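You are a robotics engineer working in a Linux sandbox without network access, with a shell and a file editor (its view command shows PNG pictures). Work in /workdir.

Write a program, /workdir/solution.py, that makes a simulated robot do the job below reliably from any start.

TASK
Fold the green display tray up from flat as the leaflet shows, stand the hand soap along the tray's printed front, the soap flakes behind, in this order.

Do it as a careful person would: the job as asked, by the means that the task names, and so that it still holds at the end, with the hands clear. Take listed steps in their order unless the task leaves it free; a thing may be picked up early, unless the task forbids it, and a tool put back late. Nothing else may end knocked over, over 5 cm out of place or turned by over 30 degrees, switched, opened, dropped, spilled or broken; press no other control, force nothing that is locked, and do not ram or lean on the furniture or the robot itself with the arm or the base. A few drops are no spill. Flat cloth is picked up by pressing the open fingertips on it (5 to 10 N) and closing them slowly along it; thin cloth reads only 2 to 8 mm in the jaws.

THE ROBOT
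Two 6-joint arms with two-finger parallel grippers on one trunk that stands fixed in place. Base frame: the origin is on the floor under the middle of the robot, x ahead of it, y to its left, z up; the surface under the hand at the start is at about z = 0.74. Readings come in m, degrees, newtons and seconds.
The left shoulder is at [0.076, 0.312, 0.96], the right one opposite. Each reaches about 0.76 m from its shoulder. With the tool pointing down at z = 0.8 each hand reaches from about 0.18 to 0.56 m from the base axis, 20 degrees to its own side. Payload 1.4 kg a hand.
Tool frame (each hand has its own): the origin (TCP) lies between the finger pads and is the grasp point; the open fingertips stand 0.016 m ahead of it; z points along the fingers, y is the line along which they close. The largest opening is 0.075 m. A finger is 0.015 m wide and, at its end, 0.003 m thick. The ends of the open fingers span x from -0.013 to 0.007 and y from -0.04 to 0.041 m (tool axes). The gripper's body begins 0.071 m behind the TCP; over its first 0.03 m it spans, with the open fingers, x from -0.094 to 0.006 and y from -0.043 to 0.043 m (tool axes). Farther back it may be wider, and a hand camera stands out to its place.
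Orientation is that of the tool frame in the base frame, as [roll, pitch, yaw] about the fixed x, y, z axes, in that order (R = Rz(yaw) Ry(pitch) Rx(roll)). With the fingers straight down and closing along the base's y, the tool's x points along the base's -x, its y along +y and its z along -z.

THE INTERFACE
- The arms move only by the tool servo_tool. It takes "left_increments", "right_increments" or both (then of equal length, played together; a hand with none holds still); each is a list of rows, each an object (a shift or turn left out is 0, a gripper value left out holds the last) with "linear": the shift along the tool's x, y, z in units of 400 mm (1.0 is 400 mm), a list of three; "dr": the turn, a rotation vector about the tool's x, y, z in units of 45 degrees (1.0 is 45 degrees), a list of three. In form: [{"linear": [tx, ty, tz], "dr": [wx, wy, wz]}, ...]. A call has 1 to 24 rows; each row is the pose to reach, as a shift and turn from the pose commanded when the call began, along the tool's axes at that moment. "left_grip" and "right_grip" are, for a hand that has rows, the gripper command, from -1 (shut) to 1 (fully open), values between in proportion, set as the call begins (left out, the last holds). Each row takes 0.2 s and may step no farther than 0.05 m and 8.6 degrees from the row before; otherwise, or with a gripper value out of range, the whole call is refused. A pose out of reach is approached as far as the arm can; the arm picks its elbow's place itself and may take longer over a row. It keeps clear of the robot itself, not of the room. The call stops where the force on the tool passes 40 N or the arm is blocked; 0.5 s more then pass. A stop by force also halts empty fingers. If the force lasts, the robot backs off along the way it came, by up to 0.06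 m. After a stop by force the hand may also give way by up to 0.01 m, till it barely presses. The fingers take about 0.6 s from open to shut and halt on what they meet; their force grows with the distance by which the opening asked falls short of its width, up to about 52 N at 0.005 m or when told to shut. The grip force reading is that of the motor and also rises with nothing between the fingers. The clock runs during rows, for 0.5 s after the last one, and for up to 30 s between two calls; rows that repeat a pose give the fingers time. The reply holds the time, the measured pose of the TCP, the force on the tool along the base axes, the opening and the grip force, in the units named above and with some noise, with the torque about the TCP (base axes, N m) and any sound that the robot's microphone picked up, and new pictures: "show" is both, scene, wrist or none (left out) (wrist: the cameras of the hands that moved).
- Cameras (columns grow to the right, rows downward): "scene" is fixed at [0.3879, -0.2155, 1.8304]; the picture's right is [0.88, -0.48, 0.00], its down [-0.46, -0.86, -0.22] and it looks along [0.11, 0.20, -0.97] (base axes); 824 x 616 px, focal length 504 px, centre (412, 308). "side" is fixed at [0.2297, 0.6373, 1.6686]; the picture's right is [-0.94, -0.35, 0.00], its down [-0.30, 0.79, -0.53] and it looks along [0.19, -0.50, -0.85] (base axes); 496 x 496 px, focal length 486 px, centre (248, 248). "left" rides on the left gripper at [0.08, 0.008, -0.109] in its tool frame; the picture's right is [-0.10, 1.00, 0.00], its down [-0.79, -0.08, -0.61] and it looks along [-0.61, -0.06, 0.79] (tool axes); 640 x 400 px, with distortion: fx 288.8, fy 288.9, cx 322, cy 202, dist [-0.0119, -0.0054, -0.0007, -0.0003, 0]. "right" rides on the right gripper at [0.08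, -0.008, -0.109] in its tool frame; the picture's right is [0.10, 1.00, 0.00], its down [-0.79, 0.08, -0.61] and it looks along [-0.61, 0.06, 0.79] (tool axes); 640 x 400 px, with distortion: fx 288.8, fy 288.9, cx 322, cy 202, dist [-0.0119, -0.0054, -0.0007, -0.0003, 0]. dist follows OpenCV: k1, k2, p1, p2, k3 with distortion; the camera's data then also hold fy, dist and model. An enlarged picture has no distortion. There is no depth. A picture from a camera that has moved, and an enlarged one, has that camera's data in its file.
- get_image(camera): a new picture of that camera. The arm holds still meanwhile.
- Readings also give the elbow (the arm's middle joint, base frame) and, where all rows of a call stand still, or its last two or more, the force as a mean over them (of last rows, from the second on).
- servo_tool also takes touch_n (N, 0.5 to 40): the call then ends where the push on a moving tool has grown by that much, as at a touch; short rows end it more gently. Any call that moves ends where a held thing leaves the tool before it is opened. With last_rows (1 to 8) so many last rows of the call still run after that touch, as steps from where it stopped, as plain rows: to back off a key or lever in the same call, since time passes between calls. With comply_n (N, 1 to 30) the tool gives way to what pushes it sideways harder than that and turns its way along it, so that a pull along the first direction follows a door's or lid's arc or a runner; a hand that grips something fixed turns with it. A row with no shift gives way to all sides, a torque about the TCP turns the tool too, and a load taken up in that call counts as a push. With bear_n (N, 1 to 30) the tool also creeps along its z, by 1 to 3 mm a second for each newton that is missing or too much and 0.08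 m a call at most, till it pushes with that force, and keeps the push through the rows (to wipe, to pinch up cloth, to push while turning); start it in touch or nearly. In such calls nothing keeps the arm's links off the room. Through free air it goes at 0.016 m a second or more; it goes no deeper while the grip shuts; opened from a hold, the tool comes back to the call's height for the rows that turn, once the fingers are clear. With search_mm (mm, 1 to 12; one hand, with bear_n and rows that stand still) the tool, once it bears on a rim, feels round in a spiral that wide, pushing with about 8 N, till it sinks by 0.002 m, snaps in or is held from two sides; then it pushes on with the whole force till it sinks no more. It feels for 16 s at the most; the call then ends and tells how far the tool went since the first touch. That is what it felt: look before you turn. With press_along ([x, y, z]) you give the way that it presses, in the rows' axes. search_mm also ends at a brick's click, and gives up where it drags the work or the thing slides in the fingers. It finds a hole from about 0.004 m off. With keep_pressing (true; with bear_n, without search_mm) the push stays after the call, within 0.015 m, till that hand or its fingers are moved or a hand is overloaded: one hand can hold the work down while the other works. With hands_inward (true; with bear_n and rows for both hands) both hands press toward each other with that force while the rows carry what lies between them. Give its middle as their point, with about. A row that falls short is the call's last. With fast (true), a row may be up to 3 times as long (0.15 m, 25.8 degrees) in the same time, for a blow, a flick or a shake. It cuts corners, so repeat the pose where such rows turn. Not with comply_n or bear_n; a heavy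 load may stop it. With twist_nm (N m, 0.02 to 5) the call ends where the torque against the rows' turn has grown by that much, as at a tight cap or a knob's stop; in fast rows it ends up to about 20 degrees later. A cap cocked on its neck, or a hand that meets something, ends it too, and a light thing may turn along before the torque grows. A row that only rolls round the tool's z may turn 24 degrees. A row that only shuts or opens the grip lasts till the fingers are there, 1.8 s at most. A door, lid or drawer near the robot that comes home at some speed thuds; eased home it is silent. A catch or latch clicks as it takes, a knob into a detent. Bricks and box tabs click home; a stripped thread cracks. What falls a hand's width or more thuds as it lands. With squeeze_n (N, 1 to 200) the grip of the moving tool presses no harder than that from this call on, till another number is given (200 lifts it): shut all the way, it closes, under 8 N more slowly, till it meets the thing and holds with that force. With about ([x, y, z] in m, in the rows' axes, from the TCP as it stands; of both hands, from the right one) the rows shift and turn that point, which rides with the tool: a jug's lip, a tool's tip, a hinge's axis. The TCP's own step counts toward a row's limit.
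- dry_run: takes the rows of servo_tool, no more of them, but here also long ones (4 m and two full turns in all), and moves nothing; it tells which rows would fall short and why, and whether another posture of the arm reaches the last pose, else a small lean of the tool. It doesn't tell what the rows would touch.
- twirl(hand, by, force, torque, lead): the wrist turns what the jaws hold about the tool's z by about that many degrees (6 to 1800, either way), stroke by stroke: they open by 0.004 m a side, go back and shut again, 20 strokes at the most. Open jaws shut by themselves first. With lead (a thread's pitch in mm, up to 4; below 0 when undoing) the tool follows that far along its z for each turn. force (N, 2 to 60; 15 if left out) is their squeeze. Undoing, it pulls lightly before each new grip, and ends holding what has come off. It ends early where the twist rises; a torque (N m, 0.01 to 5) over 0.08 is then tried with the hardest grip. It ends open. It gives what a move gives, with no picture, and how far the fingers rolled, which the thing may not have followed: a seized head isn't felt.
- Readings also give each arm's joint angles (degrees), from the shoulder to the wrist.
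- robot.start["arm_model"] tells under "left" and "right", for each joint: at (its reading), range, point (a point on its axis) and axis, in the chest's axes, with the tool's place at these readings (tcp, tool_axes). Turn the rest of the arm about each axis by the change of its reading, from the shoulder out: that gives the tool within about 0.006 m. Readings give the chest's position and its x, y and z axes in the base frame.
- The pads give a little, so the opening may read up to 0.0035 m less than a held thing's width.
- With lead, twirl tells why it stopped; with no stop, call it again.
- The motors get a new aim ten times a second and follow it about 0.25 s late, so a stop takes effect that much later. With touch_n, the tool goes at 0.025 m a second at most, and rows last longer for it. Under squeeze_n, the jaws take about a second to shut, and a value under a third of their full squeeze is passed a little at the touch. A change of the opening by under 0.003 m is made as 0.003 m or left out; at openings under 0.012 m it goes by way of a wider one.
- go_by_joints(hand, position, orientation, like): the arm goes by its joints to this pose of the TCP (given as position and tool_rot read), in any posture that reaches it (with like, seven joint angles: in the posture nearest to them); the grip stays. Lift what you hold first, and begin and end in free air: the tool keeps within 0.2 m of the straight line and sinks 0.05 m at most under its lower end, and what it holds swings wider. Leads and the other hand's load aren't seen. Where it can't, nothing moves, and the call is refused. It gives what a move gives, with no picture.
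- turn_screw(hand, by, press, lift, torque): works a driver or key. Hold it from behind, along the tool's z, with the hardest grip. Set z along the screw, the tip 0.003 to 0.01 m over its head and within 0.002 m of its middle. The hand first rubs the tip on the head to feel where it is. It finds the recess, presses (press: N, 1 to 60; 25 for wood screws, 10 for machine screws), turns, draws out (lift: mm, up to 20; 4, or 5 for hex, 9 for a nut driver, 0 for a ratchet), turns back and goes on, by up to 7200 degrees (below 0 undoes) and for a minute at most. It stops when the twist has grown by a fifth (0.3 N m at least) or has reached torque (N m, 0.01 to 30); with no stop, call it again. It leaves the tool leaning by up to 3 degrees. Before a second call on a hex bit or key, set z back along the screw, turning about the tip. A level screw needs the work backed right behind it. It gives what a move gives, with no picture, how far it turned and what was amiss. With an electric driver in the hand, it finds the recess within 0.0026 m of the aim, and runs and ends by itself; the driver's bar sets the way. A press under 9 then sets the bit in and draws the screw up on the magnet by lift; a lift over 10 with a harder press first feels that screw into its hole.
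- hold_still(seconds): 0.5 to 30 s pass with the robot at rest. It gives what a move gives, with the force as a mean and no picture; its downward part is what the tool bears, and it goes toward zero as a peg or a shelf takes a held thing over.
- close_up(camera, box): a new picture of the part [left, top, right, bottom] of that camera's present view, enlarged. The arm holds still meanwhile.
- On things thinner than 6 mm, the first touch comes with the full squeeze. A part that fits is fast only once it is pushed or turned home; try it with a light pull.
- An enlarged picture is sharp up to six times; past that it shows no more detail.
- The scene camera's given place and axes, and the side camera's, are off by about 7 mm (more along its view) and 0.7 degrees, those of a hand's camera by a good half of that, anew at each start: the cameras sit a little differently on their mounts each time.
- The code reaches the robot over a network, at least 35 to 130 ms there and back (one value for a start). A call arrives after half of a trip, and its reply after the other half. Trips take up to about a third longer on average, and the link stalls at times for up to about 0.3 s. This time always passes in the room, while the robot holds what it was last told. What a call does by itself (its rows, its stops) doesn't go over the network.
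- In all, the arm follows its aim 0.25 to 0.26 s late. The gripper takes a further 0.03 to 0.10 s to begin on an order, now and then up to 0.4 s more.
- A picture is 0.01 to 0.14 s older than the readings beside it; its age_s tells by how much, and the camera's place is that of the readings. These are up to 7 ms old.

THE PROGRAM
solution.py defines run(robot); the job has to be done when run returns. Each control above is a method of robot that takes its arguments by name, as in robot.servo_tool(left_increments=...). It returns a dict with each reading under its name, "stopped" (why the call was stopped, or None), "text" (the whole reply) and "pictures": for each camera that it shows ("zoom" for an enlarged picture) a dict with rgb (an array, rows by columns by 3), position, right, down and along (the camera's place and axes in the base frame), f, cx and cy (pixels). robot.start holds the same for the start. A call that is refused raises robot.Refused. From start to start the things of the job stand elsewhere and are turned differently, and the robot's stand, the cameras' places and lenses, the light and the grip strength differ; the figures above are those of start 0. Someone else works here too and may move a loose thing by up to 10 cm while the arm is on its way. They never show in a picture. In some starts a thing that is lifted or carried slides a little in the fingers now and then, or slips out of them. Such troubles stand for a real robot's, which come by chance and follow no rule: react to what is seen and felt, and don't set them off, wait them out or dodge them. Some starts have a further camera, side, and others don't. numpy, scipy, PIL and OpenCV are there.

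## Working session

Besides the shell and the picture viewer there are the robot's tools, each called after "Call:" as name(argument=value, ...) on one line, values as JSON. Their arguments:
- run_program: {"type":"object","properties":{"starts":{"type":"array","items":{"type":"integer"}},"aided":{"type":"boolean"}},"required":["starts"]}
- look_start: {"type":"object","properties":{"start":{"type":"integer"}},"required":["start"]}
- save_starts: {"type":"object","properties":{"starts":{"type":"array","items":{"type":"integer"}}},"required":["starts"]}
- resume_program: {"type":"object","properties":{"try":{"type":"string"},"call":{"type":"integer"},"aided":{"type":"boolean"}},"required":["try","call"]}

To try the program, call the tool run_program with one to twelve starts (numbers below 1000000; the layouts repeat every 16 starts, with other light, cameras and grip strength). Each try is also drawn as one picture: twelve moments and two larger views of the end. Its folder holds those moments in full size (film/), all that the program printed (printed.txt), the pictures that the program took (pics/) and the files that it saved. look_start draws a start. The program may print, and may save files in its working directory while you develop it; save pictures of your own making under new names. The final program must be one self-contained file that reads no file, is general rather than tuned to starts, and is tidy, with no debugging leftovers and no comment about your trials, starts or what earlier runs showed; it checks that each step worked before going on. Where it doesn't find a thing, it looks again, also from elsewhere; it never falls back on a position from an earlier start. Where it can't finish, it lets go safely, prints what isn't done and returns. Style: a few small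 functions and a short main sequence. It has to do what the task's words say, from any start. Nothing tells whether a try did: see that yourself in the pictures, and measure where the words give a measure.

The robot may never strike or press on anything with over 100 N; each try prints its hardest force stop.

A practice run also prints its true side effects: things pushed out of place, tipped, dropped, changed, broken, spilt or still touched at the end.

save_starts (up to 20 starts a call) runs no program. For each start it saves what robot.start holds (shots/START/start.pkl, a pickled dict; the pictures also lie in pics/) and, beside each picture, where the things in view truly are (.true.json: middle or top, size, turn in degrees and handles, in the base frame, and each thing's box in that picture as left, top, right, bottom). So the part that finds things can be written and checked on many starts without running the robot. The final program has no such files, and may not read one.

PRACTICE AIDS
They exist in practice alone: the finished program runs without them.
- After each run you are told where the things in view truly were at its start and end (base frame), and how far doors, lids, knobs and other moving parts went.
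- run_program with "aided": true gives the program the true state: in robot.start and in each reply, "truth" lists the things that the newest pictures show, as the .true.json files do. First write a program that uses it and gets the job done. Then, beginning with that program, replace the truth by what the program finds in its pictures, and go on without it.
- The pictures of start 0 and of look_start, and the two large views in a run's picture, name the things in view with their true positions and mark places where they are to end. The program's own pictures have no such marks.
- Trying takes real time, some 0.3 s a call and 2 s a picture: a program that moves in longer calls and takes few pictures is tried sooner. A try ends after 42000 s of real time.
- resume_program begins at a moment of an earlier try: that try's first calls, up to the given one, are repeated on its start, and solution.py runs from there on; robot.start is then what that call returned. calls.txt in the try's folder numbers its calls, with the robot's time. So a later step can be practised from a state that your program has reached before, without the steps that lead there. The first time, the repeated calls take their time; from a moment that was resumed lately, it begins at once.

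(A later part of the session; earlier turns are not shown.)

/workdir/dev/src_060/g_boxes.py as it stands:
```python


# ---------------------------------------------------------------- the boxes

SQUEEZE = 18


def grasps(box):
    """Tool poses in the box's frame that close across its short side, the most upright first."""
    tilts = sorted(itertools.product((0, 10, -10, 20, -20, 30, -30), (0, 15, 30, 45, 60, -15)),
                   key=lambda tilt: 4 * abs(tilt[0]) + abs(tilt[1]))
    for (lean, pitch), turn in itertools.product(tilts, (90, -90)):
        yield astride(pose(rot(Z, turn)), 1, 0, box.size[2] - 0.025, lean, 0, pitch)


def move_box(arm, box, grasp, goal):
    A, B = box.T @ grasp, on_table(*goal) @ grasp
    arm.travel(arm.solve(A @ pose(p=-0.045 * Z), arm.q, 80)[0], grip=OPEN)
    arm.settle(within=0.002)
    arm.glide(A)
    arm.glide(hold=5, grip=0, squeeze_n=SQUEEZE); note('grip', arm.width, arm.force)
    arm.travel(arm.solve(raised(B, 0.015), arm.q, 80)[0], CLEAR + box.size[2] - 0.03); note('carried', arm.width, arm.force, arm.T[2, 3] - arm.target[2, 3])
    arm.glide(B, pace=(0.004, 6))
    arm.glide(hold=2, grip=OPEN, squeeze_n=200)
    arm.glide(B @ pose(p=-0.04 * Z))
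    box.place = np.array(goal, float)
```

```bash
cd /workdir && cat src/g_boxes.py src/i_main.py dev/dbg.py
```

```text
# ---------------------------------------------------------------- moving boxes

SQUEEZE, GRIP_DEPTH = 18, 0.023
WEIGHTS = {'soap': 1.2, 'flakes': 2.2}
TRUNK = 0.15    # no part of a hand may come nearer to the robot than this x


def astride(hinge, way, x, z, lean=0.0, finger=0.0, pitch=0.0):
    """The tool closing across a hinge (x outward), leaning inward and pitched toward its camera.

    The point between the fingertips that is `finger` outward of their middle comes to lie at x and z.
    """
    R = rot(Y, -lean) @ rot(X, -way * pitch) @ np.c_[way * Y, way * X, -Z]
    return hinge @ pose(R, (x, 0, z) - R @ (0, way * finger, TIP))


def can_reach(arm, poses, things=(), width=OPEN):
    """Whether the arm reaches all these poses clear of the trunk, of the table and of these things."""
    for T in poses:
        q, miss = arm.posture(T)
        if miss > 0.001:
            return False
        fingers, hand = arm.parts(q, width)[:2], arm.parts(q)[2:5]
        if (np.vstack(hand)[:, [0, 2]] < (TRUNK, TABLE + 0.02)).any():
            return False
        if things and (clearance(fingers, things) < 0.003 or clearance(hand, things) < 0.012):
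            return False
    return True


class Grasp:
    """A way to take a box from above. One that leans across the jaws tilts the box as they shut."""

    def __init__(self, box, turn, pitch, lean):
        self.box, self.turn, self.pitch, self.lean = box, turn, pitch, lean
        self.width = box.size[1] if turn % 180 else box.size[0]
        self.cost = abs(pitch) + 6 * abs(lean) + 25 * (self.width > box.size[1])
        self.hold = astride(pose(rot(Z, turn)), 1, 0, box.size[2] / 2 - GRIP_DEPTH, 0, 0, pitch)

    def at(self, back=0.0):
        x, z = self.lean / 8000 - back * sind(self.lean), back * cosd(self.lean) - abs(self.lean) / 10000
        frame = self.box.T @ pose(rot(Z, self.turn))
        return astride(frame, 1, x, self.box.size[2] / 2 - GRIP_DEPTH + z, self.lean, 0, self.pitch)


def grasps(world, box):
    """The arms and grasps that can take a box where it stands, the nearer arm and the most upright grasps first."""
    choices = itertools.product((90, -90, 0, 180), (0, 15, 30, 45, 55, -15, -30), (0, 8, -8, 20, -20, 27, -27, 33, -33))
    choices = sorted((Grasp(box, *choice) for choice in choices), key=lambda grasp: grasp.cost)
    for side in sorted(SIGNS, key=lambda side: -side * box.T[1, 3]):
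        arm = world.arms[side]
        for grasp in choices:
            if grasp.width < OPEN - 0.01 and can_reach(arm, [grasp.at(), grasp.at(0.05)], world.things_but(box)):
                yield arm, grasp


def rise_needed(parts, things):
    """By how much some parts have to be lifted to be well clear of the table and of these things."""
    for rise in np.arange(-0.15, 0.2, 0.005):
        if np.vstack(parts)[:, 2].min() + rise > TABLE + 0.02 and clearance([p + rise * Z for p in parts], things) > 0.02:
            break
    return rise


def hover(world, box, goal):
    """A box's pose above a goal, clear of what stands round it."""
    corners = apply(goal @ inv(box.T), box.corners())
    return raised(goal, rise_needed([corners], world.things_but(box)))


def can_put(world, arm, grasp, goal):
    poses = [T @ grasp.hold for T in (goal, hover(world, grasp.box, goal))]
    return can_reach(arm, poses, world.things_but(grasp.box), grasp.width + 0.014)


def take(world, arm, grasp):
    box = grasp.box
    arm.other.travel(ASIDE)
    arm.go(grasp.at(0.055), grip=OPEN)
    peek(world, [arm], box)
    arm.settle(grasp.at(0.035))
    arm.glide(grasp.at(), pace=(0.008, 6))
    if np.linalg.norm(arm.lag) > 0.008:
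        raise Trouble('the fingers did not get round a box')
    arm.glide(hold=5, grip=0, squeeze_n=SQUEEZE)
    note('  grip', grasp.turn, grasp.pitch, grasp.lean, arm.width)
    if abs(arm.width - grasp.width) > 0.005:
        raise Trouble('a box was not gripped squarely')
    box.give_to(arm, arm.T @ inv(grasp.hold))
    arm.load = WEIGHTS[box.kind]


def carry(world, arm, box, goal):
    """Take the held box to above a goal, no higher than the things on the way ask for."""
    things, T = world.things_but(box), hover(world, box, goal) @ inv(box.local)
    start, end = arm.aim + arm.offset, arm.posture(T, lever=0.05)[0]
    way, heights = [start + (end - start) * s for s in np.linspace(0, 1, 15)], []
    for q in way:
        tool = arm.chain(q)[0]
        parts = arm.parts(q)[:5] + [apply(tool @ inv(arm.T), box.corners())]
        heights.append(tool[2, 3] - TABLE + rise_needed(parts, things))
    heights = [max(heights[max(k - 1, 0):k + 2]) for k in range(len(way))]
    arm.swing(*arm.lifted(start, heights[0])[1:], *[arm.lifted(q, h)[-1] for q, h in zip(way, heights)], end)


def steer(arm, box, goal, **options):
    """Move the held box to a pose."""
    if arm.width < box.size[1] - 0.008:
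        raise Trouble('a box slipped from the fingers')
    arm.glide(goal @ inv(box.local), **options)


def release(arm, box, holder):
    box.give_to(holder)
    arm.load, T = 0, arm.target
    arm.glide(hold=2, grip=min(arm.width + 0.016, OPEN), squeeze_n=200)
    arm.swing(*arm.lifted(arm.aim + arm.offset, T[2, 3] - TABLE + 0.055)[1:])


def set_down(world, arm, box, goal):
    """Stand the held box on the table."""
    carry(world, arm, box, goal)
    with contextlib.suppress(Trouble):
        peek(world, [arm], box)
    steer(arm, box, raised(goal, -0.002), pace=(0.005, 4))
    release(arm, box, None)
    box.give_to(None, goal)


def free_spots(world, arm, box, free=None):
    """Poses on the open table for a box, with its long side toward the arm, the handiest first.

    With `free`, each cell's distance from the work, they lie near the box; without it, near the tray.
    """
    near = box.T[:3, 3]
    if free is None:
        free, near = gaps(GRID, world.tray) - 0.05, (0.45, 0.25 * arm.side, TABLE)
    radius = np.linalg.norm(box.size[:2]) / 2
    outward = GRID[..., :2] - arm.points[0, :2]
    reach = np.linalg.norm(outward, axis=-1)
    space = np.min([gaps(GRID, other) for other in world.things_but(box)], 0)
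    spare = np.minimum.reduce([world.room - 0.012, free, space - 0.03]) - radius
    cost = (np.linalg.norm(GRID - near, axis=-1) / 3 + 3 * np.maximum(np.abs(reach - 0.37) - 0.08, 0)
            - 2 * np.minimum(spare, 0.02) + 10 * (spare < 0))
    for _ in range(6):
        k = np.unravel_index(cost.argmin(), cost.shape)
        if spare[k] >= 0:
            yield standing(box.kind, *GRID[k][:2], np.degrees(np.arctan2(*outward[k][::-1])))
        cost[np.linalg.norm(GRID - GRID[k], axis=-1) < 0.04] += 1


def move_aside(world, box, free=None):
    """Stand a box where it is out of the way and easy to take again; tells whether there was a way to."""
    for arm, grasp in itertools.islice(grasps(world, box), 12):
        for spot, turn in itertools.product(free_spots(world, arm, box, free), (0, 180)):
            if can_put(world, arm, grasp, spot @ pose(rot(Z, turn))):
                note('  aside', box.kind, box.T[:2, 3], spot[:2, 3])
                take(world, arm, grasp)
                set_down(world, arm, box, spot @ pose(rot(Z, turn)))
                return True
    return False


# ---------------------------------------------------------------- filling the tray

# Each berth, in millimetres toward the front and along the tray: where the box passes its neighbours' tops,
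# where it passes the walls' tops, and where it is pushed to.
SHELF = {'soap': [((26, -61), (26, -61), (36, -71)), ((26, 4), (26, -2), (36, -8)), ((26, 67), (26, 59), (36, 65))],
         'flakes': [((-32, 45), (-24, 45), (-28, 55)), ((-32, -53), (-24, -45), (-28, -50))]}


def berth(tray, kind, k, stage=-1):
    """Where a box belongs: the soap along the front, the flakes behind."""
    x, y = np.array(SHELF[kind][k][stage]) / 1000
    return tray.T @ pose(rot(Z, 90), (x * tray.front, y, CARD + SIZES[kind][2] / 2))


def in_berth(world, kind, k):
    """The box that stands in a berth, if there is one."""
    goal = berth(world.tray, kind, k)
    for box in world.boxes:
        if box.kind == kind and apart(box.T, goal)[0] < 0.015 and abs(wrap(yaw_of(box.T) - yaw_of(goal), 180)) < 10:
            return box


def stand_in_tray(world, kind, k):
    """Put the nearest free box of a kind into a berth; one that cannot go there in one move is brought nearer."""
    tray, placed = world.tray, [in_berth(world, kind, j) for j in range(COUNTS[kind])]
    boxes = [box for box in world.boxes if box.kind == kind and box not in placed]
    for box in sorted(boxes, key=lambda box: apart(box.T, tray.T)[0]):
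        for (arm, grasp), turn in itertools.product(itertools.islice(grasps(world, box), 12), (0, 180)):
            if abs(grasp.lean) < 10 and can_put(world, arm, grasp, berth(tray, kind, k, 1) @ pose(rot(Z, turn))):
                take(world, arm, grasp)
                return lower_in(world, arm, box, lambda stage: berth(tray, kind, k, stage) @ pose(rot(Z, turn)))
        if move_aside(world, box):
            return
    raise Trouble(f'no more {kind} can be found and taken')


def lower_in(world, arm, box, goal):
    """While the other hand watches, lower the held box well clear of its neighbours and the walls; then push it up to them."""
    def lower(stage, height):
        steer(arm, box, raised(goal(stage), height), pace=(0.006, 4))
        note('  lag', (arm.lag * 1000).round(1))
        if arm.lag[2] > 0.008:
            raise Trouble('a box caught on the way into the tray')
        arm.settle(within=0.002)

    carry(world, arm, box, goal(0))
    aim_camera(arm.other, raised(world.tray.T, 0.06)[:3, 3] - 0.04 * arm.side * Y, 95, 52, 0.45)
    peek(world, [arm, arm.other], world.tray, box)
    steer(arm, box, hover(world, box, goal(0)))
    lower(0, WALL + 0.009)
    lower(1, WALL + 0.007)
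    peek(world, [arm, arm.other], world.tray, box)
    lower(1, WALL + 0.005)
    lower(1, 0.005)
    steer(arm, box, raised(goal(2), 0.003), pace=(0.003, 4))
    steer(arm, box, raised(goal(2), -0.003), pace=(0.003, 4))
    release(arm, box, world.tray)
    box.give_to(world.tray, blend(goal(2), goal(1), 0.2))


# ---------------------------------------------------------------- the job

TRIES = 14


def wall_is_up(world, side):
    tray = world.tray
    return tray['wall', side] > (70 if max(tray['ear', side, end] for end in SIGNS) > EAR_IN else 78)


def front_is_known(world):
    return world.tray.front


def ears_are_in(world, end):
    return all(world.tray['ear', side, end] > EAR_IN for side in SIGNS)


def end_is_closed(world, end):
    return world.tray['outer', end] > 80 and world.tray['top', end] + world.tray['inner', end] > 155


JOB = [('raise the near wall', wall_is_up, raise_wall, -1),
       ('raise the far wall', wall_is_up, raise_wall, 1),
       ('find the printed front', front_is_known, find_front),
       ('fold the left ears in', ears_are_in, fold_ears, 1),
       ('fold the right ears in', ears_are_in, fold_ears, -1),
       ('roll the left end over', end_is_closed, close_end, 1),
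       ('roll the right end over', end_is_closed, close_end, -1)]
JOB += [(f'stand {kind} box {k + 1} in the tray', in_berth, stand_in_tray, kind, k)
        for kind, count in COUNTS.items() for k in range(count)]


def let_go(world):
    """Stand a box that is still held on the table, open both hands and lift them off the work."""
    for arm in world.arms_in_turn():
        arm.contact = TIP * Z
        for box in [box for box in world.boxes if box.holder is arm]:
            spot = next(free_spots(world, arm, box), None)
            if arm.width > box.size[1] - 0.008 and spot is not None:
                flip = 180 * (abs(wrap(yaw_of(spot) - yaw_of(box.T))) > 90)
                set_down(world, arm, box, spot @ pose(rot(Z, flip)))
            else:
                world.boxes.remove(box)
        arm.load = 0
        arm.swing(arm.q, grip=min(arm.width + 0.02, OPEN), squeeze_n=200, hold=2)
        back = arm.solve(arm.T @ pose(p=-0.04 * Z), arm.q, lever=0.05)[0]
        arm.swing(*arm.lifted(back, 0.1))


def attempt(world, step, *arguments):
    """Carry out a step; tells whether it went without trouble."""
    try:
        step(world, *arguments)
        return True
    except (Trouble, world.robot.Refused) as trouble:
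        print('Trouble:', trouble)
        if step is not let_go:
            any(attempt(world, let_go) for _ in range(3))
        return False


def next_step(world):
    return next((entry for entry in JOB if not entry[1](world, *entry[3:])), None)


def work(world):
    """Look the work over and do the first thing that is not done, until all is or one thing will not go."""
    tries = dict.fromkeys(JOB, 0)
    while any(attempt(world, survey) for _ in range(2)) and (entry := next_step(world)) and tries[entry] < TRIES:
        tries[entry] += 1
        note('==', entry[0])
        attempt(world, *entry[2:])


def run(robot):
    world = World(robot)
    for arm in world.arms.values():
        arm.get_in_step()
    if any(attempt(world, explore) for _ in range(4)):
        work(world)
    undone = JOB[JOB.index(next_step(world)):] if next_step(world) else []
    print('Not done: ' + '; '.join(entry[0] for entry in undone) if undone else 'The tray is folded and filled.')


np.set_printoptions(precision=4, suppress=True, linewidth=200)
import pickle,os,time
HANDS=('left','right'); SIDE={'left':1,'right':-1}
def note(*a): print(*a)
def ints(v): return ','.join('%d'%round(x) for x in v)
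def tr(r):
    t=r['truth']; return t['things'] if isinstance(t,dict) else t
def true_place(t):
    x=[x for x in t if x['name']=='green display tray'][0]
    return [*x['centre'][:2],(x['yaw']+180)%180-90]
def true_boxes(t):
    return [Box(k,pose(rot(Z,x['yaw']),x['centre'])) for x in t if x['name'].endswith('box') for k in ['soap' if 'hand' in x['name'] else 'flakes']]
def box_error(b,B):
    t=min([c for c in B if c.kind==b.kind] or [b],key=lambda c:apart(c.T,b.T)[0])
    return np.r_[(b.T-t.T)[:3,3]*1000,wrap(yaw_of(b.T)-yaw_of(t.T),180)].round(1)
def record(n,name,k,r):
    if not RECORD: return
    if isinstance(r,dict):
        r=dict(r); P=r['pictures']={c:dict(p) for c,p in r.get('pictures',{}).items()}
        for c,p in P.items(): cv2.imwrite('c%03d.png'%n,np.asarray(p.pop('rgb'),np.uint8)[...,::-1])
    with open('replies.pkl','ab') as f: pickle.dump((n,name,k,r),f)
RECORD=True
class Counted:
    def __init__(s,robot,n=0): s.__dict__.update(r=robot,n=n,start=robot.start,Refused=robot.Refused,truth={},last=None)
    def __getattr__(s,name):
        f=getattr(s.r,name)
        def call(**k):
            s.n+=1
            try: r=f(**k)
            except s.Refused as e: record(s.n,name,k,str(e)); raise
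            record(s.n,name,k,r)
            if r.get('truth'):
                s.last=tr(r)
                for x in s.last:
                    if not x['name'].endswith('box'): s.truth[x['name']]=x
            return r
        return call
def flapname(n,front):
    w=n.split()[3:]; s={'front':front,'back':-front}; e={'left':-front,'right':front}
    if w[0] in s: return ('wall',s[w[0]])
    if w[-1]=='ear': return ('ear',s[w[1]],e[w[0]])
    return ({'outer':'outer','wall':'top','inner':'inner'}[w[1]],e[w[0]])
def short(f): return f[0][0].upper()+''.join('+' if k>0 else '-' for k in f[1:])
def true_tray(world):
    t=world.robot.truth; x=t.get('green display tray')
    if not x: return None
    y=x['yaw']+90; ref=world.tray.place[2]; T=Tray([*x['centre'][:2],ref+wrap(y-ref,180)]); T.front=-1 if abs(wrap(y-ref))<90 else 1
    for x in t.values():
        if 'now' in x: T.angles[FLAPS.index(flapname(x['name'],T.front))]=x['now']
    return T
def state(world):
    t,T=world.tray,true_tray(world); s='%.3f,%.3f,%.0f'%tuple(t.place)
    if T: s+=' err %.0f,%.0f,%.1f'%tuple((t.place-T.place)*(1000,1000,1))
    for f in FLAPS:
        if abs(t[f])>=3 or T and abs(T[f])>=3: s+=' %s%.0f'%(short(f),t[f])+('/%.0f'%T[f] if T else '')
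    return s
def save(world,tag):
    if not RECORD: return
    st=dict(n=world.robot.n,world={k:v for k,v in world.__dict__.items() if k!='robot'})
    robots=[a.__dict__.pop('robot') for a in world.arms.values()]; rep=[a.__dict__.pop('reply',None) for a in world.arms.values()]
    pickle.dump(st,open(tag+'.pkl','wb'))
    for a,r,q in zip(world.arms.values(),robots,rep): a.robot,a.reply=r,q
class Un(pickle.Unpickler):
    def find_class(s,m,n): return globals()[n] if n in('Arm','Tray','Box') else super().find_class(m,n)
def restore(robot,path):
    st=Un(open('/workdir/runs/'+path+'.pkl','rb')).load(); w=World.__new__(World); w.__dict__.update(st['world']); w.robot=Counted(robot,st['n'])
    for a in w.arms.values(): a.robot=w.robot
    return w
import sys,types
_m=sys.modules['solmod']=types.ModuleType('solmod')
for _c in (Arm,Tray,Box): _c.__module__='solmod'; setattr(_m,_c.__name__,_c)
_survey,_peek,_fit,_run,_explore,_steer=survey,peek,fit,run,explore,steer
T0=time.time()
def survey(world):
    save(world,'pre%d'%world.robot.n); n=world.robot.n
    _survey(world); B=true_boxes(world.robot.last or [])
    print('[%d] %ds'%(n,time.time()-T0),state(world),*[b.kind[0]+str(box_error(b,B)) for b in world.boxes if B and b.holder])
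def explore(world):
    _explore(world); print('edge %.3f'%world.edge,*[b.kind[0]+str(b.T[:2,3].round(2)) for b in world.boxes]); world.robot.n
def fit(*a):
    global SHARE
    SHARE=_fit(*a); return SHARE
def peek(world,arms,*things):
    arm=arms[0]
    n=world.robot.n+1; p0=world.tray.place.copy(); b0=[t.shift.copy() for t in things if t.kind!='tray']
    try: return _peek(world,arms,*things)
    finally:
        d=(apply(arm.T,TIP*Z)-apply(arm.chain(arm.reading+arm.usual_offset)[0],TIP*Z))*1000
        print('  pk',n,arm.name[0],'%.2f'%SHARE,'tip',ints(d),*(['T',ints((world.tray.place-p0)*(1000,1000,1))] if world.tray in things else []),*[t.kind[0]+' '+ints((t.shift-b)*np.repeat([1000,1],3)) for t,b in zip([t for t in things if t.kind!='tray'],b0)])
RESUME=None
def run(robot):
    if RESUME: return work(restore(robot,RESUME))
    RECORD and pickle.dump(robot.start,open('start.pkl','wb')); _run(Counted(robot))
```

```bash
cd /workdir && cat src/h_fold.py; cat dev/tab.py
```

```text
# ---------------------------------------------------------------- making room

def wall_place(world):
    """Where the long walls are raised: aslant, so that one hand can lean far to both sides."""
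    x = max(0.37, world.edge + 0.11)
    return np.array([x, 0, np.copysign(30 + 250 * (x - 0.37), world.tray.place[2])])


def end_place(world):
    return np.array([max(0.38, world.edge + 0.085), 0, 0])


def free_of_work(world, route):
    """How far each spot of the table is from where the tray goes along a route and the hands work on it."""
    tray, taken = world.tray, np.zeros(GRID.shape[:2], np.uint8)
    outline = apply(inv(tray.T), tray.corners()) * (1.15, 1.08, 1)
    places = [tray.place] + route
    areas = [np.vstack([apply(on_table(*(a + (b - a) * s)), outline) for s in (k / 4, k / 4 + 0.25)])
             for a, b in zip(places, places[1:]) for k in range(4)]
    areas += [apply(on_table(*place), cuboid((-0.19, 0.19), (-0.2, 0.2), [0])) for place in route]
    areas += [apply(on_table(*route[-1]), cuboid((-0.12, 0.13), (-0.45, 0.45), [0]))]
    for area in areas:
        cv2.fillConvexPoly(taken, cv2.convexHull(np.c_[cells(area)[::-1]].astype(np.int32)), 1)
    return depth_in(1 - taken)


def ready(world, *route):
    """Make room for the work at some places; tells whether the tray stands at the first, else moves it there."""
    tray = world.tray
    walls = [side for side in (-1, 1) if tray['wall', side] > 60]
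    route = list(route) if walls else [np.r_[route[0][:2], tray.place[2]], *route]
    free = free_of_work(world, route)
    while in_the_way := [box for box in world.boxes if free[cells(box.corners())].min() == 0]:
        if not any(move_aside(world, box, free - 0.01) for box in sorted(in_the_way, key=lambda box: box.T[0, 3])):
            raise Trouble('the boxes cannot be moved out of the way')
    if (np.abs(tray.place - route[0]) < (0.025, 0.025, 8)).all():
        return True
    if walls:
        pull_by_wall(world, walls, route[0])
    else:
        drag(world, route[0])


def approach(world, arm, T, grip):
    arm.go(T, grip=grip)
    peek(world, [arm], world.tray)


def pin(arm, T, force):
    arm.settle(raised(T, 0.015), 0.002)
    arm.glide(T, (T, -force * Z), pace=(0.005, 6))


def unpin(arm, height):
    T = arm.target
    arm.glide((T, 0), (raised(T, height), 0))


def drag(world, goal):
    """Press two fingertips on the flat blank and slide it to a goal; this cannot turn it."""
    tray, sides = world.tray, sorted(SIGNS, key=lambda side: -side * (world.tray.place[2] + goal[2]))
    for pitch, side in itertools.product((0, 10, 20), sides):
        arm, touch = world.arms[side], astride(pose(rot(Z, 90), (-0.02, 0.04 * side, 0)), 1, 0, CARD, 0, 0, pitch)
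        if can_reach(arm, [tray.T @ touch, raised(tray.T @ touch, 0.08), on_table(*goal) @ touch]):
            break
    else:
        raise Trouble('the tray is out of reach')
    arm.other.travel(ASIDE)
    approach(world, arm, raised(tray.T @ touch, 0.08), grip=OPEN)
    pin(arm, tray.T @ touch, 12)
    pull = (on_table(*goal) - tray.T)[:3, 3]
    arm.glide(on_table(*goal) @ touch, push=-12 * Z + 4 * pull / max(np.linalg.norm(pull), 0.02), pace=(0.01, 4))
    tray.place = goal.copy()
    unpin(arm, 0.06)


# ---------------------------------------------------------------- the long walls

def stroke(arm, hinge, way, span, top):
    """Pin the card with one fingertip, catch the flap's edge with the other and rock the hand to bend the crease."""
    inset = OPEN - span - 0.007

    def at(lean, width=OPEN, lift=0.0):
        return astride(hinge, way, -inset, lift, lean, -width / 2)

    arm.settle(at(-2, lift=0.012), 0.002)
    arm.contact = np.array([0, -way * 0.018, TIP])
    arm.glide(at(-2), (at(-2), -17 * Z), pace=(0.004, 6))
    arm.glide(at(-2, span + inset - 0.003), hold=3, grip=span + inset - 0.003, squeeze_n=22)
    arm.glide(at(0, arm.width), at(4, arm.width), at(top, arm.width - 0.003), pace=(0.02, 2), grip=0.04, squeeze_n=11)
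    arm.robot.hold_still(seconds=5)
    arm.glide(at(8), push=-14 * Z, pace=(0.02, 4), grip=OPEN, squeeze_n=200)
    arm.glide((at(-2), -3 * Z), (at(-2, lift=0.012), 0))
    arm.contact = TIP * Z


def most_lean(arm, at, limit):
    """The largest lean, up to a limit of either sign, for which the arm reaches at(lean) clear of the trunk."""
    return next((lean for lean in np.linspace(limit, 0, 11) if can_reach(arm, [at(lean)])), 0)


def wall_hinge(arm, side):
    """Where an arm works on a wall's crease, in the tray frame, and the way that keeps its camera outside."""
    return pose(np.c_[side * X, side * Y, Z], (side * HALF_WIDTH, 0.06 * arm.side, CARD)), arm.side * side


def grip_wall(arm, hinge, way, angle, lean):
    """Slip a finger under a wall that has begun to rise and shut the hand on its faces; tells at what radius."""
    edge = WALL * np.array([cosd(angle), sind(angle)])
    depth = min(0.018, edge[1] / cosd(lean))
    x, z = edge + depth * np.array([sind(lean), -cosd(lean)])
    near = min(0.03, depth * cosd(angle - lean) / sind(angle - lean) + 0.008)
    under = astride(hinge, way, x + 0.012, z, lean, 0.025)
    arm.glide(under @ pose(p=-(depth + 0.012) * Z), grip=0.05)
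    arm.settle(within=0.002)
    arm.glide(under, pace=(0.008, 6))
    arm.glide(astride(hinge, way, x + 0.002, z, lean, near / 2), grip=near, hold=2)
    arm.glide(hold=4, grip=0, squeeze_n=45)
    if not 0.001 < arm.width < 0.005:
        raise Trouble('a wall was not gripped')
    return WALL - depth


def let_wall_go(arm):
    arm.glide(arm.T, push=0, grip=0.05, squeeze_n=200, hold=2)
    arm.glide(arm.target @ pose(p=-0.04 * Z))


def pull_by_wall(world, walls, goal):
    """Pinch a standing wall and slide and turn the tray to a goal."""
    tray, sides = world.tray, sorted(SIGNS, key=lambda side: -side * (world.tray.place[2] + goal[2]))
    for side, wall in itertools.product(sides, walls):
        arm = world.arms[side]
        frame, way = wall_hinge(arm, wall)
        hold = astride(frame, way, 0, WALL - 0.018)
        if can_reach(arm, [tray.T @ hold, raised(tray.T @ hold, 0.06), on_table(*goal) @ hold]):
            break
    else:
        raise Trouble('the tray is out of reach')
    arm.other.travel(ASIDE)
    approach(world, arm, raised(tray.T @ hold, 0.06), grip=OPEN)
    grip_wall(arm, tray.T @ frame, way, tray['wall', wall], 0)
    arm.glide(tray.T @ hold, on_table(*goal) @ hold, push=-2 * Z, pace=(0.01, 4))
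    tray.place = goal.copy()
    let_wall_go(arm)


def raise_wall(world, side):
    """Bend a long wall up till a finger fits under it; then pinch it and roll it well past upright."""
    tray, place = world.tray, wall_place(world)
    if not ready(world, place, end_place(world)):
        return
    arm, angle = world.arms[np.sign(place[2])], tray['wall', side]
    frame, way = wall_hinge(arm, side)
    out = most_lean(arm, lambda lean: astride(tray.T @ frame, way, 0.065, 0.03, lean, 0.025), -20)
    arm.other.travel(ASIDE)
    approach(world, arm, astride(tray.T @ frame, way, 0.02, 0.075), grip=OPEN)
    if angle - out < 40:
        top = most_lean(arm, lambda lean: astride(tray.T @ frame, way, -0.016, 0, lean, -0.03), min(45, 16 + 2 * angle))
        tray.hoped = {('wall', side): angle + 9}
        return stroke(arm, tray.T @ frame, way, WALL, top)
    tray.hoped, out = {('wall', side): 84}, max(out, min(0, angle - 55))
    radius = grip_wall(arm, tray.T @ frame, way, angle, out)

    def at(lean):
        return astride(tray.T @ frame, way, -radius * sind(lean), radius * cosd(lean), lean)

    arm.glide(at(out), push=-4 * Z, hold=3)
    tray.place = place
    top = most_lean(arm, at, 50 if angle < 65 else 55)
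    arm.glide(at(out), push=-2 * Z)
    arm.glide(*map(at, np.linspace(out, top, 9)), push=-9 * Z, pace=(0.01, 7))
    arm.robot.hold_still(seconds=15)
    arm.glide(*map(at, np.linspace(top, -3, 9)), push=-3 * Z)
    let_wall_go(arm)


# ---------------------------------------------------------------- the ears and the ends

EAR_IN = 65     # degrees from which an ear counts as folded
ROLLED, PINCHED, LOCKED = (46, 43, 28), (52, 46, 65), (90, 90, 89)  # an end's three creases, once it is let go


def end_frame(tray, end, across, along=HALF_LENGTH, z=0.0):
    return tray.T @ pose(np.c_[end * Y, -end * X, Z], (across, end * along, z))


def hope_for(tray, end, angles):
    tray.hoped = dict(zip((('outer', end), ('top', end), ('inner', end)), angles))


def hold_floor(world, end, back, force):
    """Pin the floor with the other hand's shut fingers, `back` from the middle and leaning away from an end."""
    def at(z):
        return astride(end_frame(world.tray, end, -0.02, -back), end, 0, z, 25)

    arm = world.arms[-end]
    arm.other.travel(ASIDE)
    approach(world, arm, at(0.09), grip=0)
    pin(arm, at(CARD), force)
    return arm


def fold_ear(world, arm, side, end):
    """Sweep an ear inward with one finger and pinch it flat against its wall."""
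    tray = world.tray

    def at(x, y, z=0.026, width=0.045):
        hinge = tray.T @ pose(np.c_[side * X, side * Y, Z], (side * HALF_WIDTH, end * y, 0))
        return astride(hinge, side * end, WALL * cosd(tray['wall', side]) + x, z, 0, -width / 2, 38)

    arm.go(at(0.022, 0.15, 0.065), 0.1 if abs(arm.T[1, 3] - tray.place[1]) < 0.2 else CLEAR, grip=0.045)
    arm.settle(within=0.003)
    out, tray.hoped['ear', side, end] = WALL * cosd(tray['wall', side]), 88
    arm.glide(at(0.022, 0.15), at(-0.012, 0.15), at(-0.027, 0.132), at(-0.03, 0.105), at(-0.024, 0.072), pace=(0.01, 6))
    arm.glide(at(-out, 0.072, width=0), hold=5, grip=0, squeeze_n=25)
    note('  ear', arm.width)
    pinched = arm.width
    arm.glide(at(-out - 0.068, 0.072, width=0.068), grip=0.068, squeeze_n=200, pace=(0.012, 6))
    arm.glide(raised(arm.target, 0.05))
    if pinched < 0.005:
        raise Trouble('an ear was missed')


def fold_ears(world, end):
    if ready(world, end_place(world)):
        holder = hold_floor(world, end, 0.045, 13)
        for side in SIGNS[::-1]:
            if world.tray['ear', side, end] < EAR_IN:
                fold_ear(world, holder.other, side, end)
        unpin(holder, 0.07)


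def close_end(world, end):
    """Crease an end flap till a finger fits under it; then roll it over the ears and lock it."""
    tray, arm = world.tray, world.arms[end]
    if not ready(world, end_place(world)):
        return
    holder = hold_floor(world, end, 0.01, 16)
    if tray.faces()[1 + FLAPS.index(('inner', end)), :, 2].max() < TABLE + 0.012:
        hinge = end_frame(tray, end, -0.003, TOP_HINGE, CARD)
        arm.go(astride(hinge, end, 0.02, 0.04), grip=OPEN)
        tray.hoped = {('inner', end): tray['inner', end] + 12}
        for _ in range(2):
            stroke(arm, hinge, end, FLAP_END - TOP_HINGE, 27)
        unpin(holder, 0.07)
    else:
        if tray['top', end] < ROLLED[1] / 2:
            hope_for(tray, end, ROLLED)
            roll_end(arm, tray, end)
        else:
            shove_end(arm, tray, end)
        lock_end(holder, tray, end)


def finger_at(tray, end, x, z, lean, across=28, push=(0, 0), width=0):
    """A hand leaning outward with its lower fingertip at millimetres from an end's lower crease, and its push."""
    hinge = end_frame(tray, end, across / 1000)
    return astride(hinge, end, x / 1000, z / 1000, -lean, width / 2000), hinge[:3, :3] @ (push[0], 0, push[1])


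def roll_end(arm, tray, end):
    """Plough under an end flap, carry it up and over, and stay pressing on its top."""
    def through(*points, pace):
        arm.glide(*[finger_at(tray, end, *point) for point in points], pace=(pace, 6))

    arm.go(finger_at(tray, end, 128, 30, 44, 0)[0], grip=0)
    arm.settle(within=0.002)
    through((125, 2, 44, 0, (0, -4)), (103, 2, 44, 0, (-3, -3)), pace=0.008)
    through((96, 25, 44, 0), (76, 52, 46, 10), (41, 71, 54, 20), (3, 76, 65, 28, (-2, 0)), pace=0.01)
    through((-8, 68, 72, 28, (-5, -2)), (-13, 62, 72, 28, (-5, -6)), (-13, 54, 72, 28, (-4, -16)), pace=0.005)


def shove_end(arm, tray, end):
    """Push a flap that has sprung back curled upright with one finger, and stay pressing on its top with the other."""
    def at(x, z, lean, push=(0, 0)):
        return finger_at(tray, end, x, z, lean, 28, push, 36)

    arm.go(at(95, 35, 55)[0], grip=0.036)
    arm.settle(within=0.002)
    arm.glide(at(45, 30, 62), at(15, 37, 68, (-2, 0)), at(1, 37, 68, (-3, 0)), pace=(0.008, 6))
    arm.glide(at(1, 22, 68, (-3, -12)), pace=(0.005, 6))


def lock_end(arm, tray, end):
    """Pinch the inner wall to the outer, little by little, till its tabs find their slots; the other hand presses them home."""
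    hinge, presser = end_frame(tray, end, -0.02), arm.other

    def at(x, z, width, lean=0):
        return astride(hinge, end, x / 1000, z / 1000, lean, width / 2000, 35)

    def press(force):
        presser.glide(finger_at(tray, end, -13, 54, 72, 28, (-3, -force)), hold=2)

    unpin(arm, 0.07)
    arm.glide(at(-15, 95, 54, lean=10), at(20, 80, 54), pace=(0.015, 6), grip=0.054)
    arm.settle(within=0.002)
    presser.glide(push=hinge[:3, :3] @ (-3, 0, -10))
    arm.glide(at(20, 40, 54), at(18, 18, 54), pace=(0.008, 6))
    if arm.lag[2] > 0.015:
        raise Trouble('the fingers did not get round an end')
    hope_for(tray, end, PINCHED)
    arm.clicks = presser.clicks = 0
    for x, z, width in ((10, 14, 38), (5, 12, 24), (1.5, 12, 18)):
        arm.glide(at(x, z, width), grip=width / 1000, pace=(0.004, 6), hold=2)
    if presser.width > 0.005:
        presser.glide(finger_at(tray, end, 20, 45, 72, width=36), finger_at(tray, end, 20, 70, 72))
        presser.glide(finger_at(tray, end, -13, 68, 72), grip=0, hold=3)
    for _ in range(2):
        press(7)
        for width in np.arange(13, 6.5, -0.7):
            arm.glide(at(1.5, 12, 10), grip=width / 1000, hold=4)
            arm.glide(grip=0.017, hold=1)
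            if arm.clicks + presser.clicks:
                break
        press(22)
        note('  lock', width, arm.clicks + presser.clicks)
        if arm.clicks + presser.clicks:
            hope_for(tray, end, LOCKED)
            break
    presser.glide(finger_at(tray, end, -13, 62, 72), finger_at(tray, end, 10, 80, 65), finger_at(tray, end, 70, 110, 45))
    arm.glide(at(20, 16, 75), grip=OPEN, squeeze_n=200, hold=2)
    arm.glide(at(20, 80, 75))
exec(open('/workdir/dev/replay.py').read())
R=replies(sys.argv[1]); side=sys.argv[4] if len(sys.argv)>4 else 'left'
e=lambda a:np.array([cosd(a),sind(a)])
for n in range(int(sys.argv[2]),int(sys.argv[3])+1):
    if n not in R or isinstance(R[n][2],str) or 'time_s' not in R[n][2]: continue
    r=R[n][2]; t={x['name'][19:]:x for x in tr(r)}
    try: O,T,I=[t[side+' '+k]['now'] for k in('outer wall','wall top','inner wall')]
    except KeyError: continue
    tip=52.9*e(O)+6.8*e(O+T)+50.3*e(O+T+I)+(0,1.5)
    print(n,O,T,I,'edge',tip.round(1),'w %.1f %.1f'%(1000*r['left_grip_width'],1000*r['right_grip_width']),ints(r['left_contact_force']),ints(r['right_contact_force']),*[l[:40] for l in r['text'].splitlines() if 'heard' in l])
if len(sys.argv)>5: print(*tr(r),sep='\n')
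```

```bash
cd /workdir && python3 dev/tab.py 069_start9 420 520 left; cat runs/069_start9/printed.txt | tail -30
```

```text
420 85.6 77.7 31.5 edge [-51.1  43.3] w 0.0 54.4 -2,0,18 -6,-9,0
421 85.6 77.7 31.3 edge [-51.1  43.5] w 0.0 54.4 -2,-2,11 -4,-9,1
422 87.3 73.6 64.9 edge [-39.   20.5] w 0.0 54.4 -1,-1,10 -1,0,6
423 87.7 73.8 71.8 edge [-34.4  16.2] w 0.0 38.4 -2,-2,10 0,0,5
424 88.5 73.1 88.9 edge [-21.9   9.1] w 0.0 23.0 -1,0,1 -1,-1,-1
425 88.5 73.6 88.7 edge [-21.6   9. ] w 0.0 23.0 5,-3,6 -1,0,0
426 88.6 75.0 89.2 edge [-20.1   8.3] w 0.0 22.7 6,-2,6 0,-1,6
427 88.9 75.8 93.9 edge [-15.5   6.9] w 0.0 18.2 5,-3,6 0,2,2
428 89.0 75.8 93.9 edge [-15.5   6.8] w 0.0 17.9 0,0,0 0,0,0
429 88.9 76.0 93.7 edge [-15.5   6.9] w 0.0 18.2 4,-2,6 0,0,-1
430 89.4 71.6 102.7 edge [-11.4   6.6] w 0.0 13.4 4,-1,6 -3,-7,3
431 89.3 71.3 103.0 edge [-11.4   6.7] w 0.0 16.6 4,-1,5 -2,-5,2
432 89.8 70.4 107.7 edge [-8.1  6.4] w 0.0 10.9 0,0,1 -1,0,-1
433 89.8 70.4 107.7 edge [-8.1  6.4] w 0.0 10.9 -4,-3,8 1,0,-1
434 89.8 70.4 107.7 edge [-8.1  6.4] w 0.0 10.9 -4,-2,8 3,7,-2
435 89.7 69.9 108.1 edge [-8.1  6.5] w 0.0 16.6 -4,-2,8 0,0,0
436 89.7 69.9 107.9 edge [-8.3  6.5] w 0.0 11.8 -3,-2,8 1,-1,1
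437 89.7 69.9 107.8 edge [-8.4  6.5] w 0.0 16.6 -3,-2,9 -1,0,0
438 89.8 70.3 107.5 edge [-8.3  6.5] w 0.0 11.2 -3,-3,7 1,0,0
439 89.7 70.1 107.6 edge [-8.4  6.5] w 0.0 17.3 -4,-2,8 -1,-1,1
440 89.8 70.3 108.0 edge [-7.9  6.4] w 0.0 10.6 -4,-2,8 0,1,0
441 89.7 69.8 108.5 edge [-7.8  6.5] w 0.0 16.6 -4,-2,9 0,2,0
442 89.9 70.3 109.4 edge [-6.7  6.4] w 0.0 9.6 -3,-2,8 1,0,-1
443 89.8 69.7 108.9 edge [-7.6  6.5] w 0.0 16.6 -3,-2,9 -2,-1,0
444 89.9 70.2 109.0 edge [-7.1  6.4] w 0.0 9.9 -1,-1,0 0,0,0
445 90.3 70.2 109.9 edge [-6.3  6.4] w 0.0 8.3 4,0,2 1,1,-1
446 90.3 70.2 109.9 edge [-6.3  6.4] w 0.0 8.3 4,0,2 4,6,-1
447 89.7 69.8 108.6 edge [-7.8  6.5] w 0.0 17.3 5,0,2 0,0,0
448 90.0 70.1 110.0 edge [-6.3  6.4] w 0.0 8.6 4,0,3 1,1,1
449 89.8 69.7 108.6 edge [-7.9  6.5] w 0.0 16.6 5,0,2 1,1,0
450 90.0 69.6 110.5 edge [-6.3  6.5] w 0.0 9.0 3,-1,2 -1,1,0
451 89.7 69.7 105.8 edge [-10.3   6.7] w 0.0 17.0 3,1,2 0,2,0
452 90.3 69.0 111.0 edge [-6.4  6.5] w 0.0 9.0 3,0,3 0,3,0
453 90.1 69.2 106.3 edge [-10.3   6.7] w 0.0 17.0 3,0,4 0,0,0
454 89.9 70.1 105.5 edge [-10.2   6.6] w 0.0 17.0 4,1,19 0,0,0
455 89.5 70.3 105.2 edge [-10.3   6.6] w 0.0 17.0 1,-1,4 0,0,0
456 89.6 70.7 104.8 edge [-10.3   6.6] w 0.0 13.4 1,0,5 -1,0,-1
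457 89.5 70.3 105.2 edge [-10.3   6.6] w 0.0 17.3 0,0,4 -2,-3,0
458 89.6 70.7 105.6 edge [-9.6  6.5] w 0.0 12.8 1,-2,4 -2,-2,0
459 89.6 70.2 106.0 edge [-9.7  6.6] w 0.0 16.6 0,-1,4 -2,-3,-1
460 89.7 70.6 106.4 edge [-9.   6.5] w 0.0 12.2 2,0,4 -1,-1,0
461 89.6 70.2 106.8 edge [-9.   6.5] w 0.0 17.0 1,0,4 -1,-4,-1
462 90.4 69.0 111.1 edge [-6.3  6.5] w 0.0 9.0 0,-1,4 0,-1,-1
463 90.0 69.5 107.4 edge [-9.1  6.6] w 0.0 17.0 1,0,5 -2,-3,0
464 89.9 70.2 108.8 edge [-7.3  6.4] w 0.0 10.2 0,-1,3 1,3,0
465 89.8 70.5 100.7 edge [-14.1   7. ] w 0.0 17.3 1,0,4 -1,-4,0
466 90.0 69.7 110.3 edge [-6.4  6.5] w 0.0 9.3 2,0,3 1,2,-1
467 89.8 69.7 105.8 edge [-10.3   6.7] w 0.0 17.3 0,0,4 0,1,-1
468 89.1 66.8 103.0 edge [-15.1   7.8] w 0.0 18.6 -1,0,0 1,0,0
469 90.4 68.8 111.2 edge [-6.4  6.5] w 0.0 8.3 -5,-2,9 1,0,0
470 90.4 68.9 111.2 edge [-6.3  6.5] w 0.0 8.3 -6,-2,10 4,10,-3
471 90.2 69.1 109.1 edge [-8.   6.5] w 0.0 17.3 -4,-2,9 0,2,0
472 90.3 69.6 110.4 edge [-6.4  6.4] w 0.0 8.6 -4,-1,9 0,1,0
473 90.1 69.2 109.2 edge [-7.8  6.5] w 0.0 16.6 -4,-1,9 1,1,0
474 90.2 69.5 110.5 edge [-6.4  6.5] w 0.0 9.0 -5,0,8 0,1,0
475 90.0 69.5 106.3 edge [-10.1   6.6] w 0.0 17.0 -4,0,10 0,2,1
476 90.3 68.7 111.3 edge [-6.4  6.5] w 0.0 9.0 -4,-1,8 0,0,0
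477 90.1 69.2 106.5 edge [-10.1   6.6] w 0.0 17.0 -4,0,8 -1,1,0
478 90.0 69.9 105.8 edge [-10.2   6.6] w 0.0 17.0 -2,-1,24 0,0,0
479 89.5 69.9 105.7 edge [-10.2   6.7] w 0.0 17.0 1,-1,-4 0,0,-1
480 56.3 43.7 66.2 edge [-20.7  64.2] w 0.0 74.9 2,0,-3 4,8,-1
481 52.1 43.7 66.1 edge [-16.   65.6] w 0.0 74.9 1,-1,-2 -1,-1,-4
482 52.1 43.7 66.1 edge [-16.   65.6] w 0.0 74.9 2,0,-2 6,1,2
483 52.1 43.7 66.1 edge [-16.   65.6] w 0.0 74.9 1,0,-2 6,0,2
484 52.1 43.7 66.1 edge [-16.   65.6] w 74.6 74.9 4,0,2 6,1,2
490 52.1 43.7 66.1 edge [-16.   65.6] w 74.6 0.0 -2,-6,-3 0,0,2
491 52.1 43.7 66.1 edge [-16.   65.6] w 74.6 0.0 -2,-6,-2 0,-1,2
497 52.0 43.7 66.1 edge [-15.9  65.7] w 35.5 0.0 0,0,2 -2,-2,21
498 52.0 43.7 66.1 edge [-15.9  65.7] w 35.5 0.0 -4,-2,1 -2,-2,20
499 89.1 43.7 66.0 edge [-51.4  43.2] w 35.8 0.0 5,3,-3 -3,-3,21
500 81.7 57.9 66.4 edge [-42.8  36.2] w 37.1 0.0 -4,2,15 0,-2,21
501 81.7 58.7 65.5 edge [-42.9  36.2] w 37.1 0.0 -4,2,15 1,-2,-4
502 81.7 59.0 65.2 edge [-42.9  36.2] w 37.1 53.8 -4,2,14 -4,-10,0
503 81.7 59.0 65.2 edge [-42.9  36.2] w 37.1 53.8 -4,2,14 -5,-10,0
504 81.7 59.0 65.2 edge [-42.9  36.2] w 37.1 53.8 -5,1,13 -4,-7,0
505 85.7 57.2 84.8 edge [-35.3  21.1] w 37.1 53.8 -3,3,12 0,0,4
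506 87.6 63.7 91.1 edge [-27.1  13. ] w 36.5 37.8 -3,1,11 -1,0,4
507 89.3 72.7 100.6 edge [-12.3   6.6] w 36.5 22.4 -4,2,11 -5,-8,2
508 89.8 74.1 106.0 edge [-6.4  6. ] w 36.5 16.6 -3,1,11 0,-1,1
509 89.7 73.1 105.8 edge [-7.4  6.1] w 35.5 16.3 0,-1,-4 2,3,1
510 89.7 73.1 105.8 edge [-7.4  6.1] w 0.0 16.3 6,2,-4 2,2,1
511 90.5 79.3 99.8 edge [-7.5  5.3] w 0.0 16.3 -4,3,12 1,3,0 heard: click, click
512 90.5 79.4 99.7 edge [-7.5  5.3] w 0.0 13.4 -4,2,11 -4,-7,2
513 90.5 79.4 99.7 edge [-7.5  5.3] w 0.0 17.3 -4,3,12 0,0,0
514 90.4 94.1 86.4 edge [-6.4  3.6] w 0.0 17.3 1,0,23 -1,0,0
515 89.5 92.7 86.5 edge [-7.5  3.8] w 0.0 17.3 1,0,-3 -1,0,-1
516 89.5 92.7 86.5 edge [-7.5  3.8] w 0.0 74.6 1,0,-4 3,7,-2
517 89.5 92.7 86.5 edge [-7.5  3.8] w 0.0 74.6 2,0,-2 0,0,-4
518 89.5 92.7 86.5 edge [-7.5  3.8] w 0.0 74.6 2,0,-2 4,1,1
519 89.5 92.7 86.5 edge [-7.5  3.8] w 0.0 74.6 2,0,-2 5,1,2
520 89.5 92.7 86.5 edge [-7.5  3.8] w 74.9 74.6 4,0,2 4,1,2
[395] 13s 0.384,-0.000,1 err 2,-5,-0.4 W+81/82 W-82/82 E++87/88 E-+87/87 I+14/17 E+-94/87 E--87/87
== roll the left end over
  pk 407 r 0.96 tip 2,0,1 T -2,1,0
STOP stopped in row 3 (right hand): the held thing left the tool; the commanded pose is now the measured one
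STOP stopped in row 1 (right hand): the held thing left the tool; the commanded pose is now the measured one
STOP stopped in row 1 (right hand): the held thing left the tool; the commanded pose is now the measured one
STOP stopped in row 4 (right hand): the held thing left the tool; the commanded pose is now the measured one
  lock 6.700000000000006 0
STOP stopped in row 3 (right hand): the held thing left the tool; the commanded pose is now the measured one
  lock 6.700000000000006 0
[481] 219s 0.385,-0.009,2 err 2,-6,-0.1 W+83/83 W-82/82 E++87/87 E-+87/87 O+51/52 T+46/44 I+64/66 E+-94/86 E--87/86
== roll the left end over
  pk 492 r 0.97 tip 1,0,1 T -2,2,0
  lock 13.0 2
  tracked [0.89 0.88 0.89]
[517] 313s 0.391,-0.006,10 err 3,-7,-0.2 W+88/88 W-87/88 E++88/90 E-+87/90 O+92/90 T+90/93 I+89/86 E+-94/86 E--87/86
== roll the right end over
  pk 527 l 0.94 tip 1,1,0 T -1,0,0
[536] 347s 0.384,0.001,1 err 2,-5,-0.3 W+88/88 W-89/89 E++88/90 E-+86/90 O+90/90 T+90/93 I+89/86 E+-94/86 E--87/86
== roll the right end over
  pk 547 l 0.91 tip 1,1,0 T -1,0,0
[569] 457s 0.384,0.000,1 err 2,-6,-0.4 W+88/87 W-90/89 E++88/90 E-+86/90 O+91/90 T+90/93 I+89/87 E+-93/87 E--87/86 I-17/15
== roll the right end over
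  pk 581 l 0.92 tip 2,1,0 T 0,-1,0
Trouble: test
[593] 525s 0.390,0.013,3 err 2,-4,-1.0 W+89/88 W-89/89 E++88/90 E-+86/90 O+91/90 T+90/93 I+89/87 E+-92/87 E--87/87 O-47/48 T-52/56 I-25/18
```

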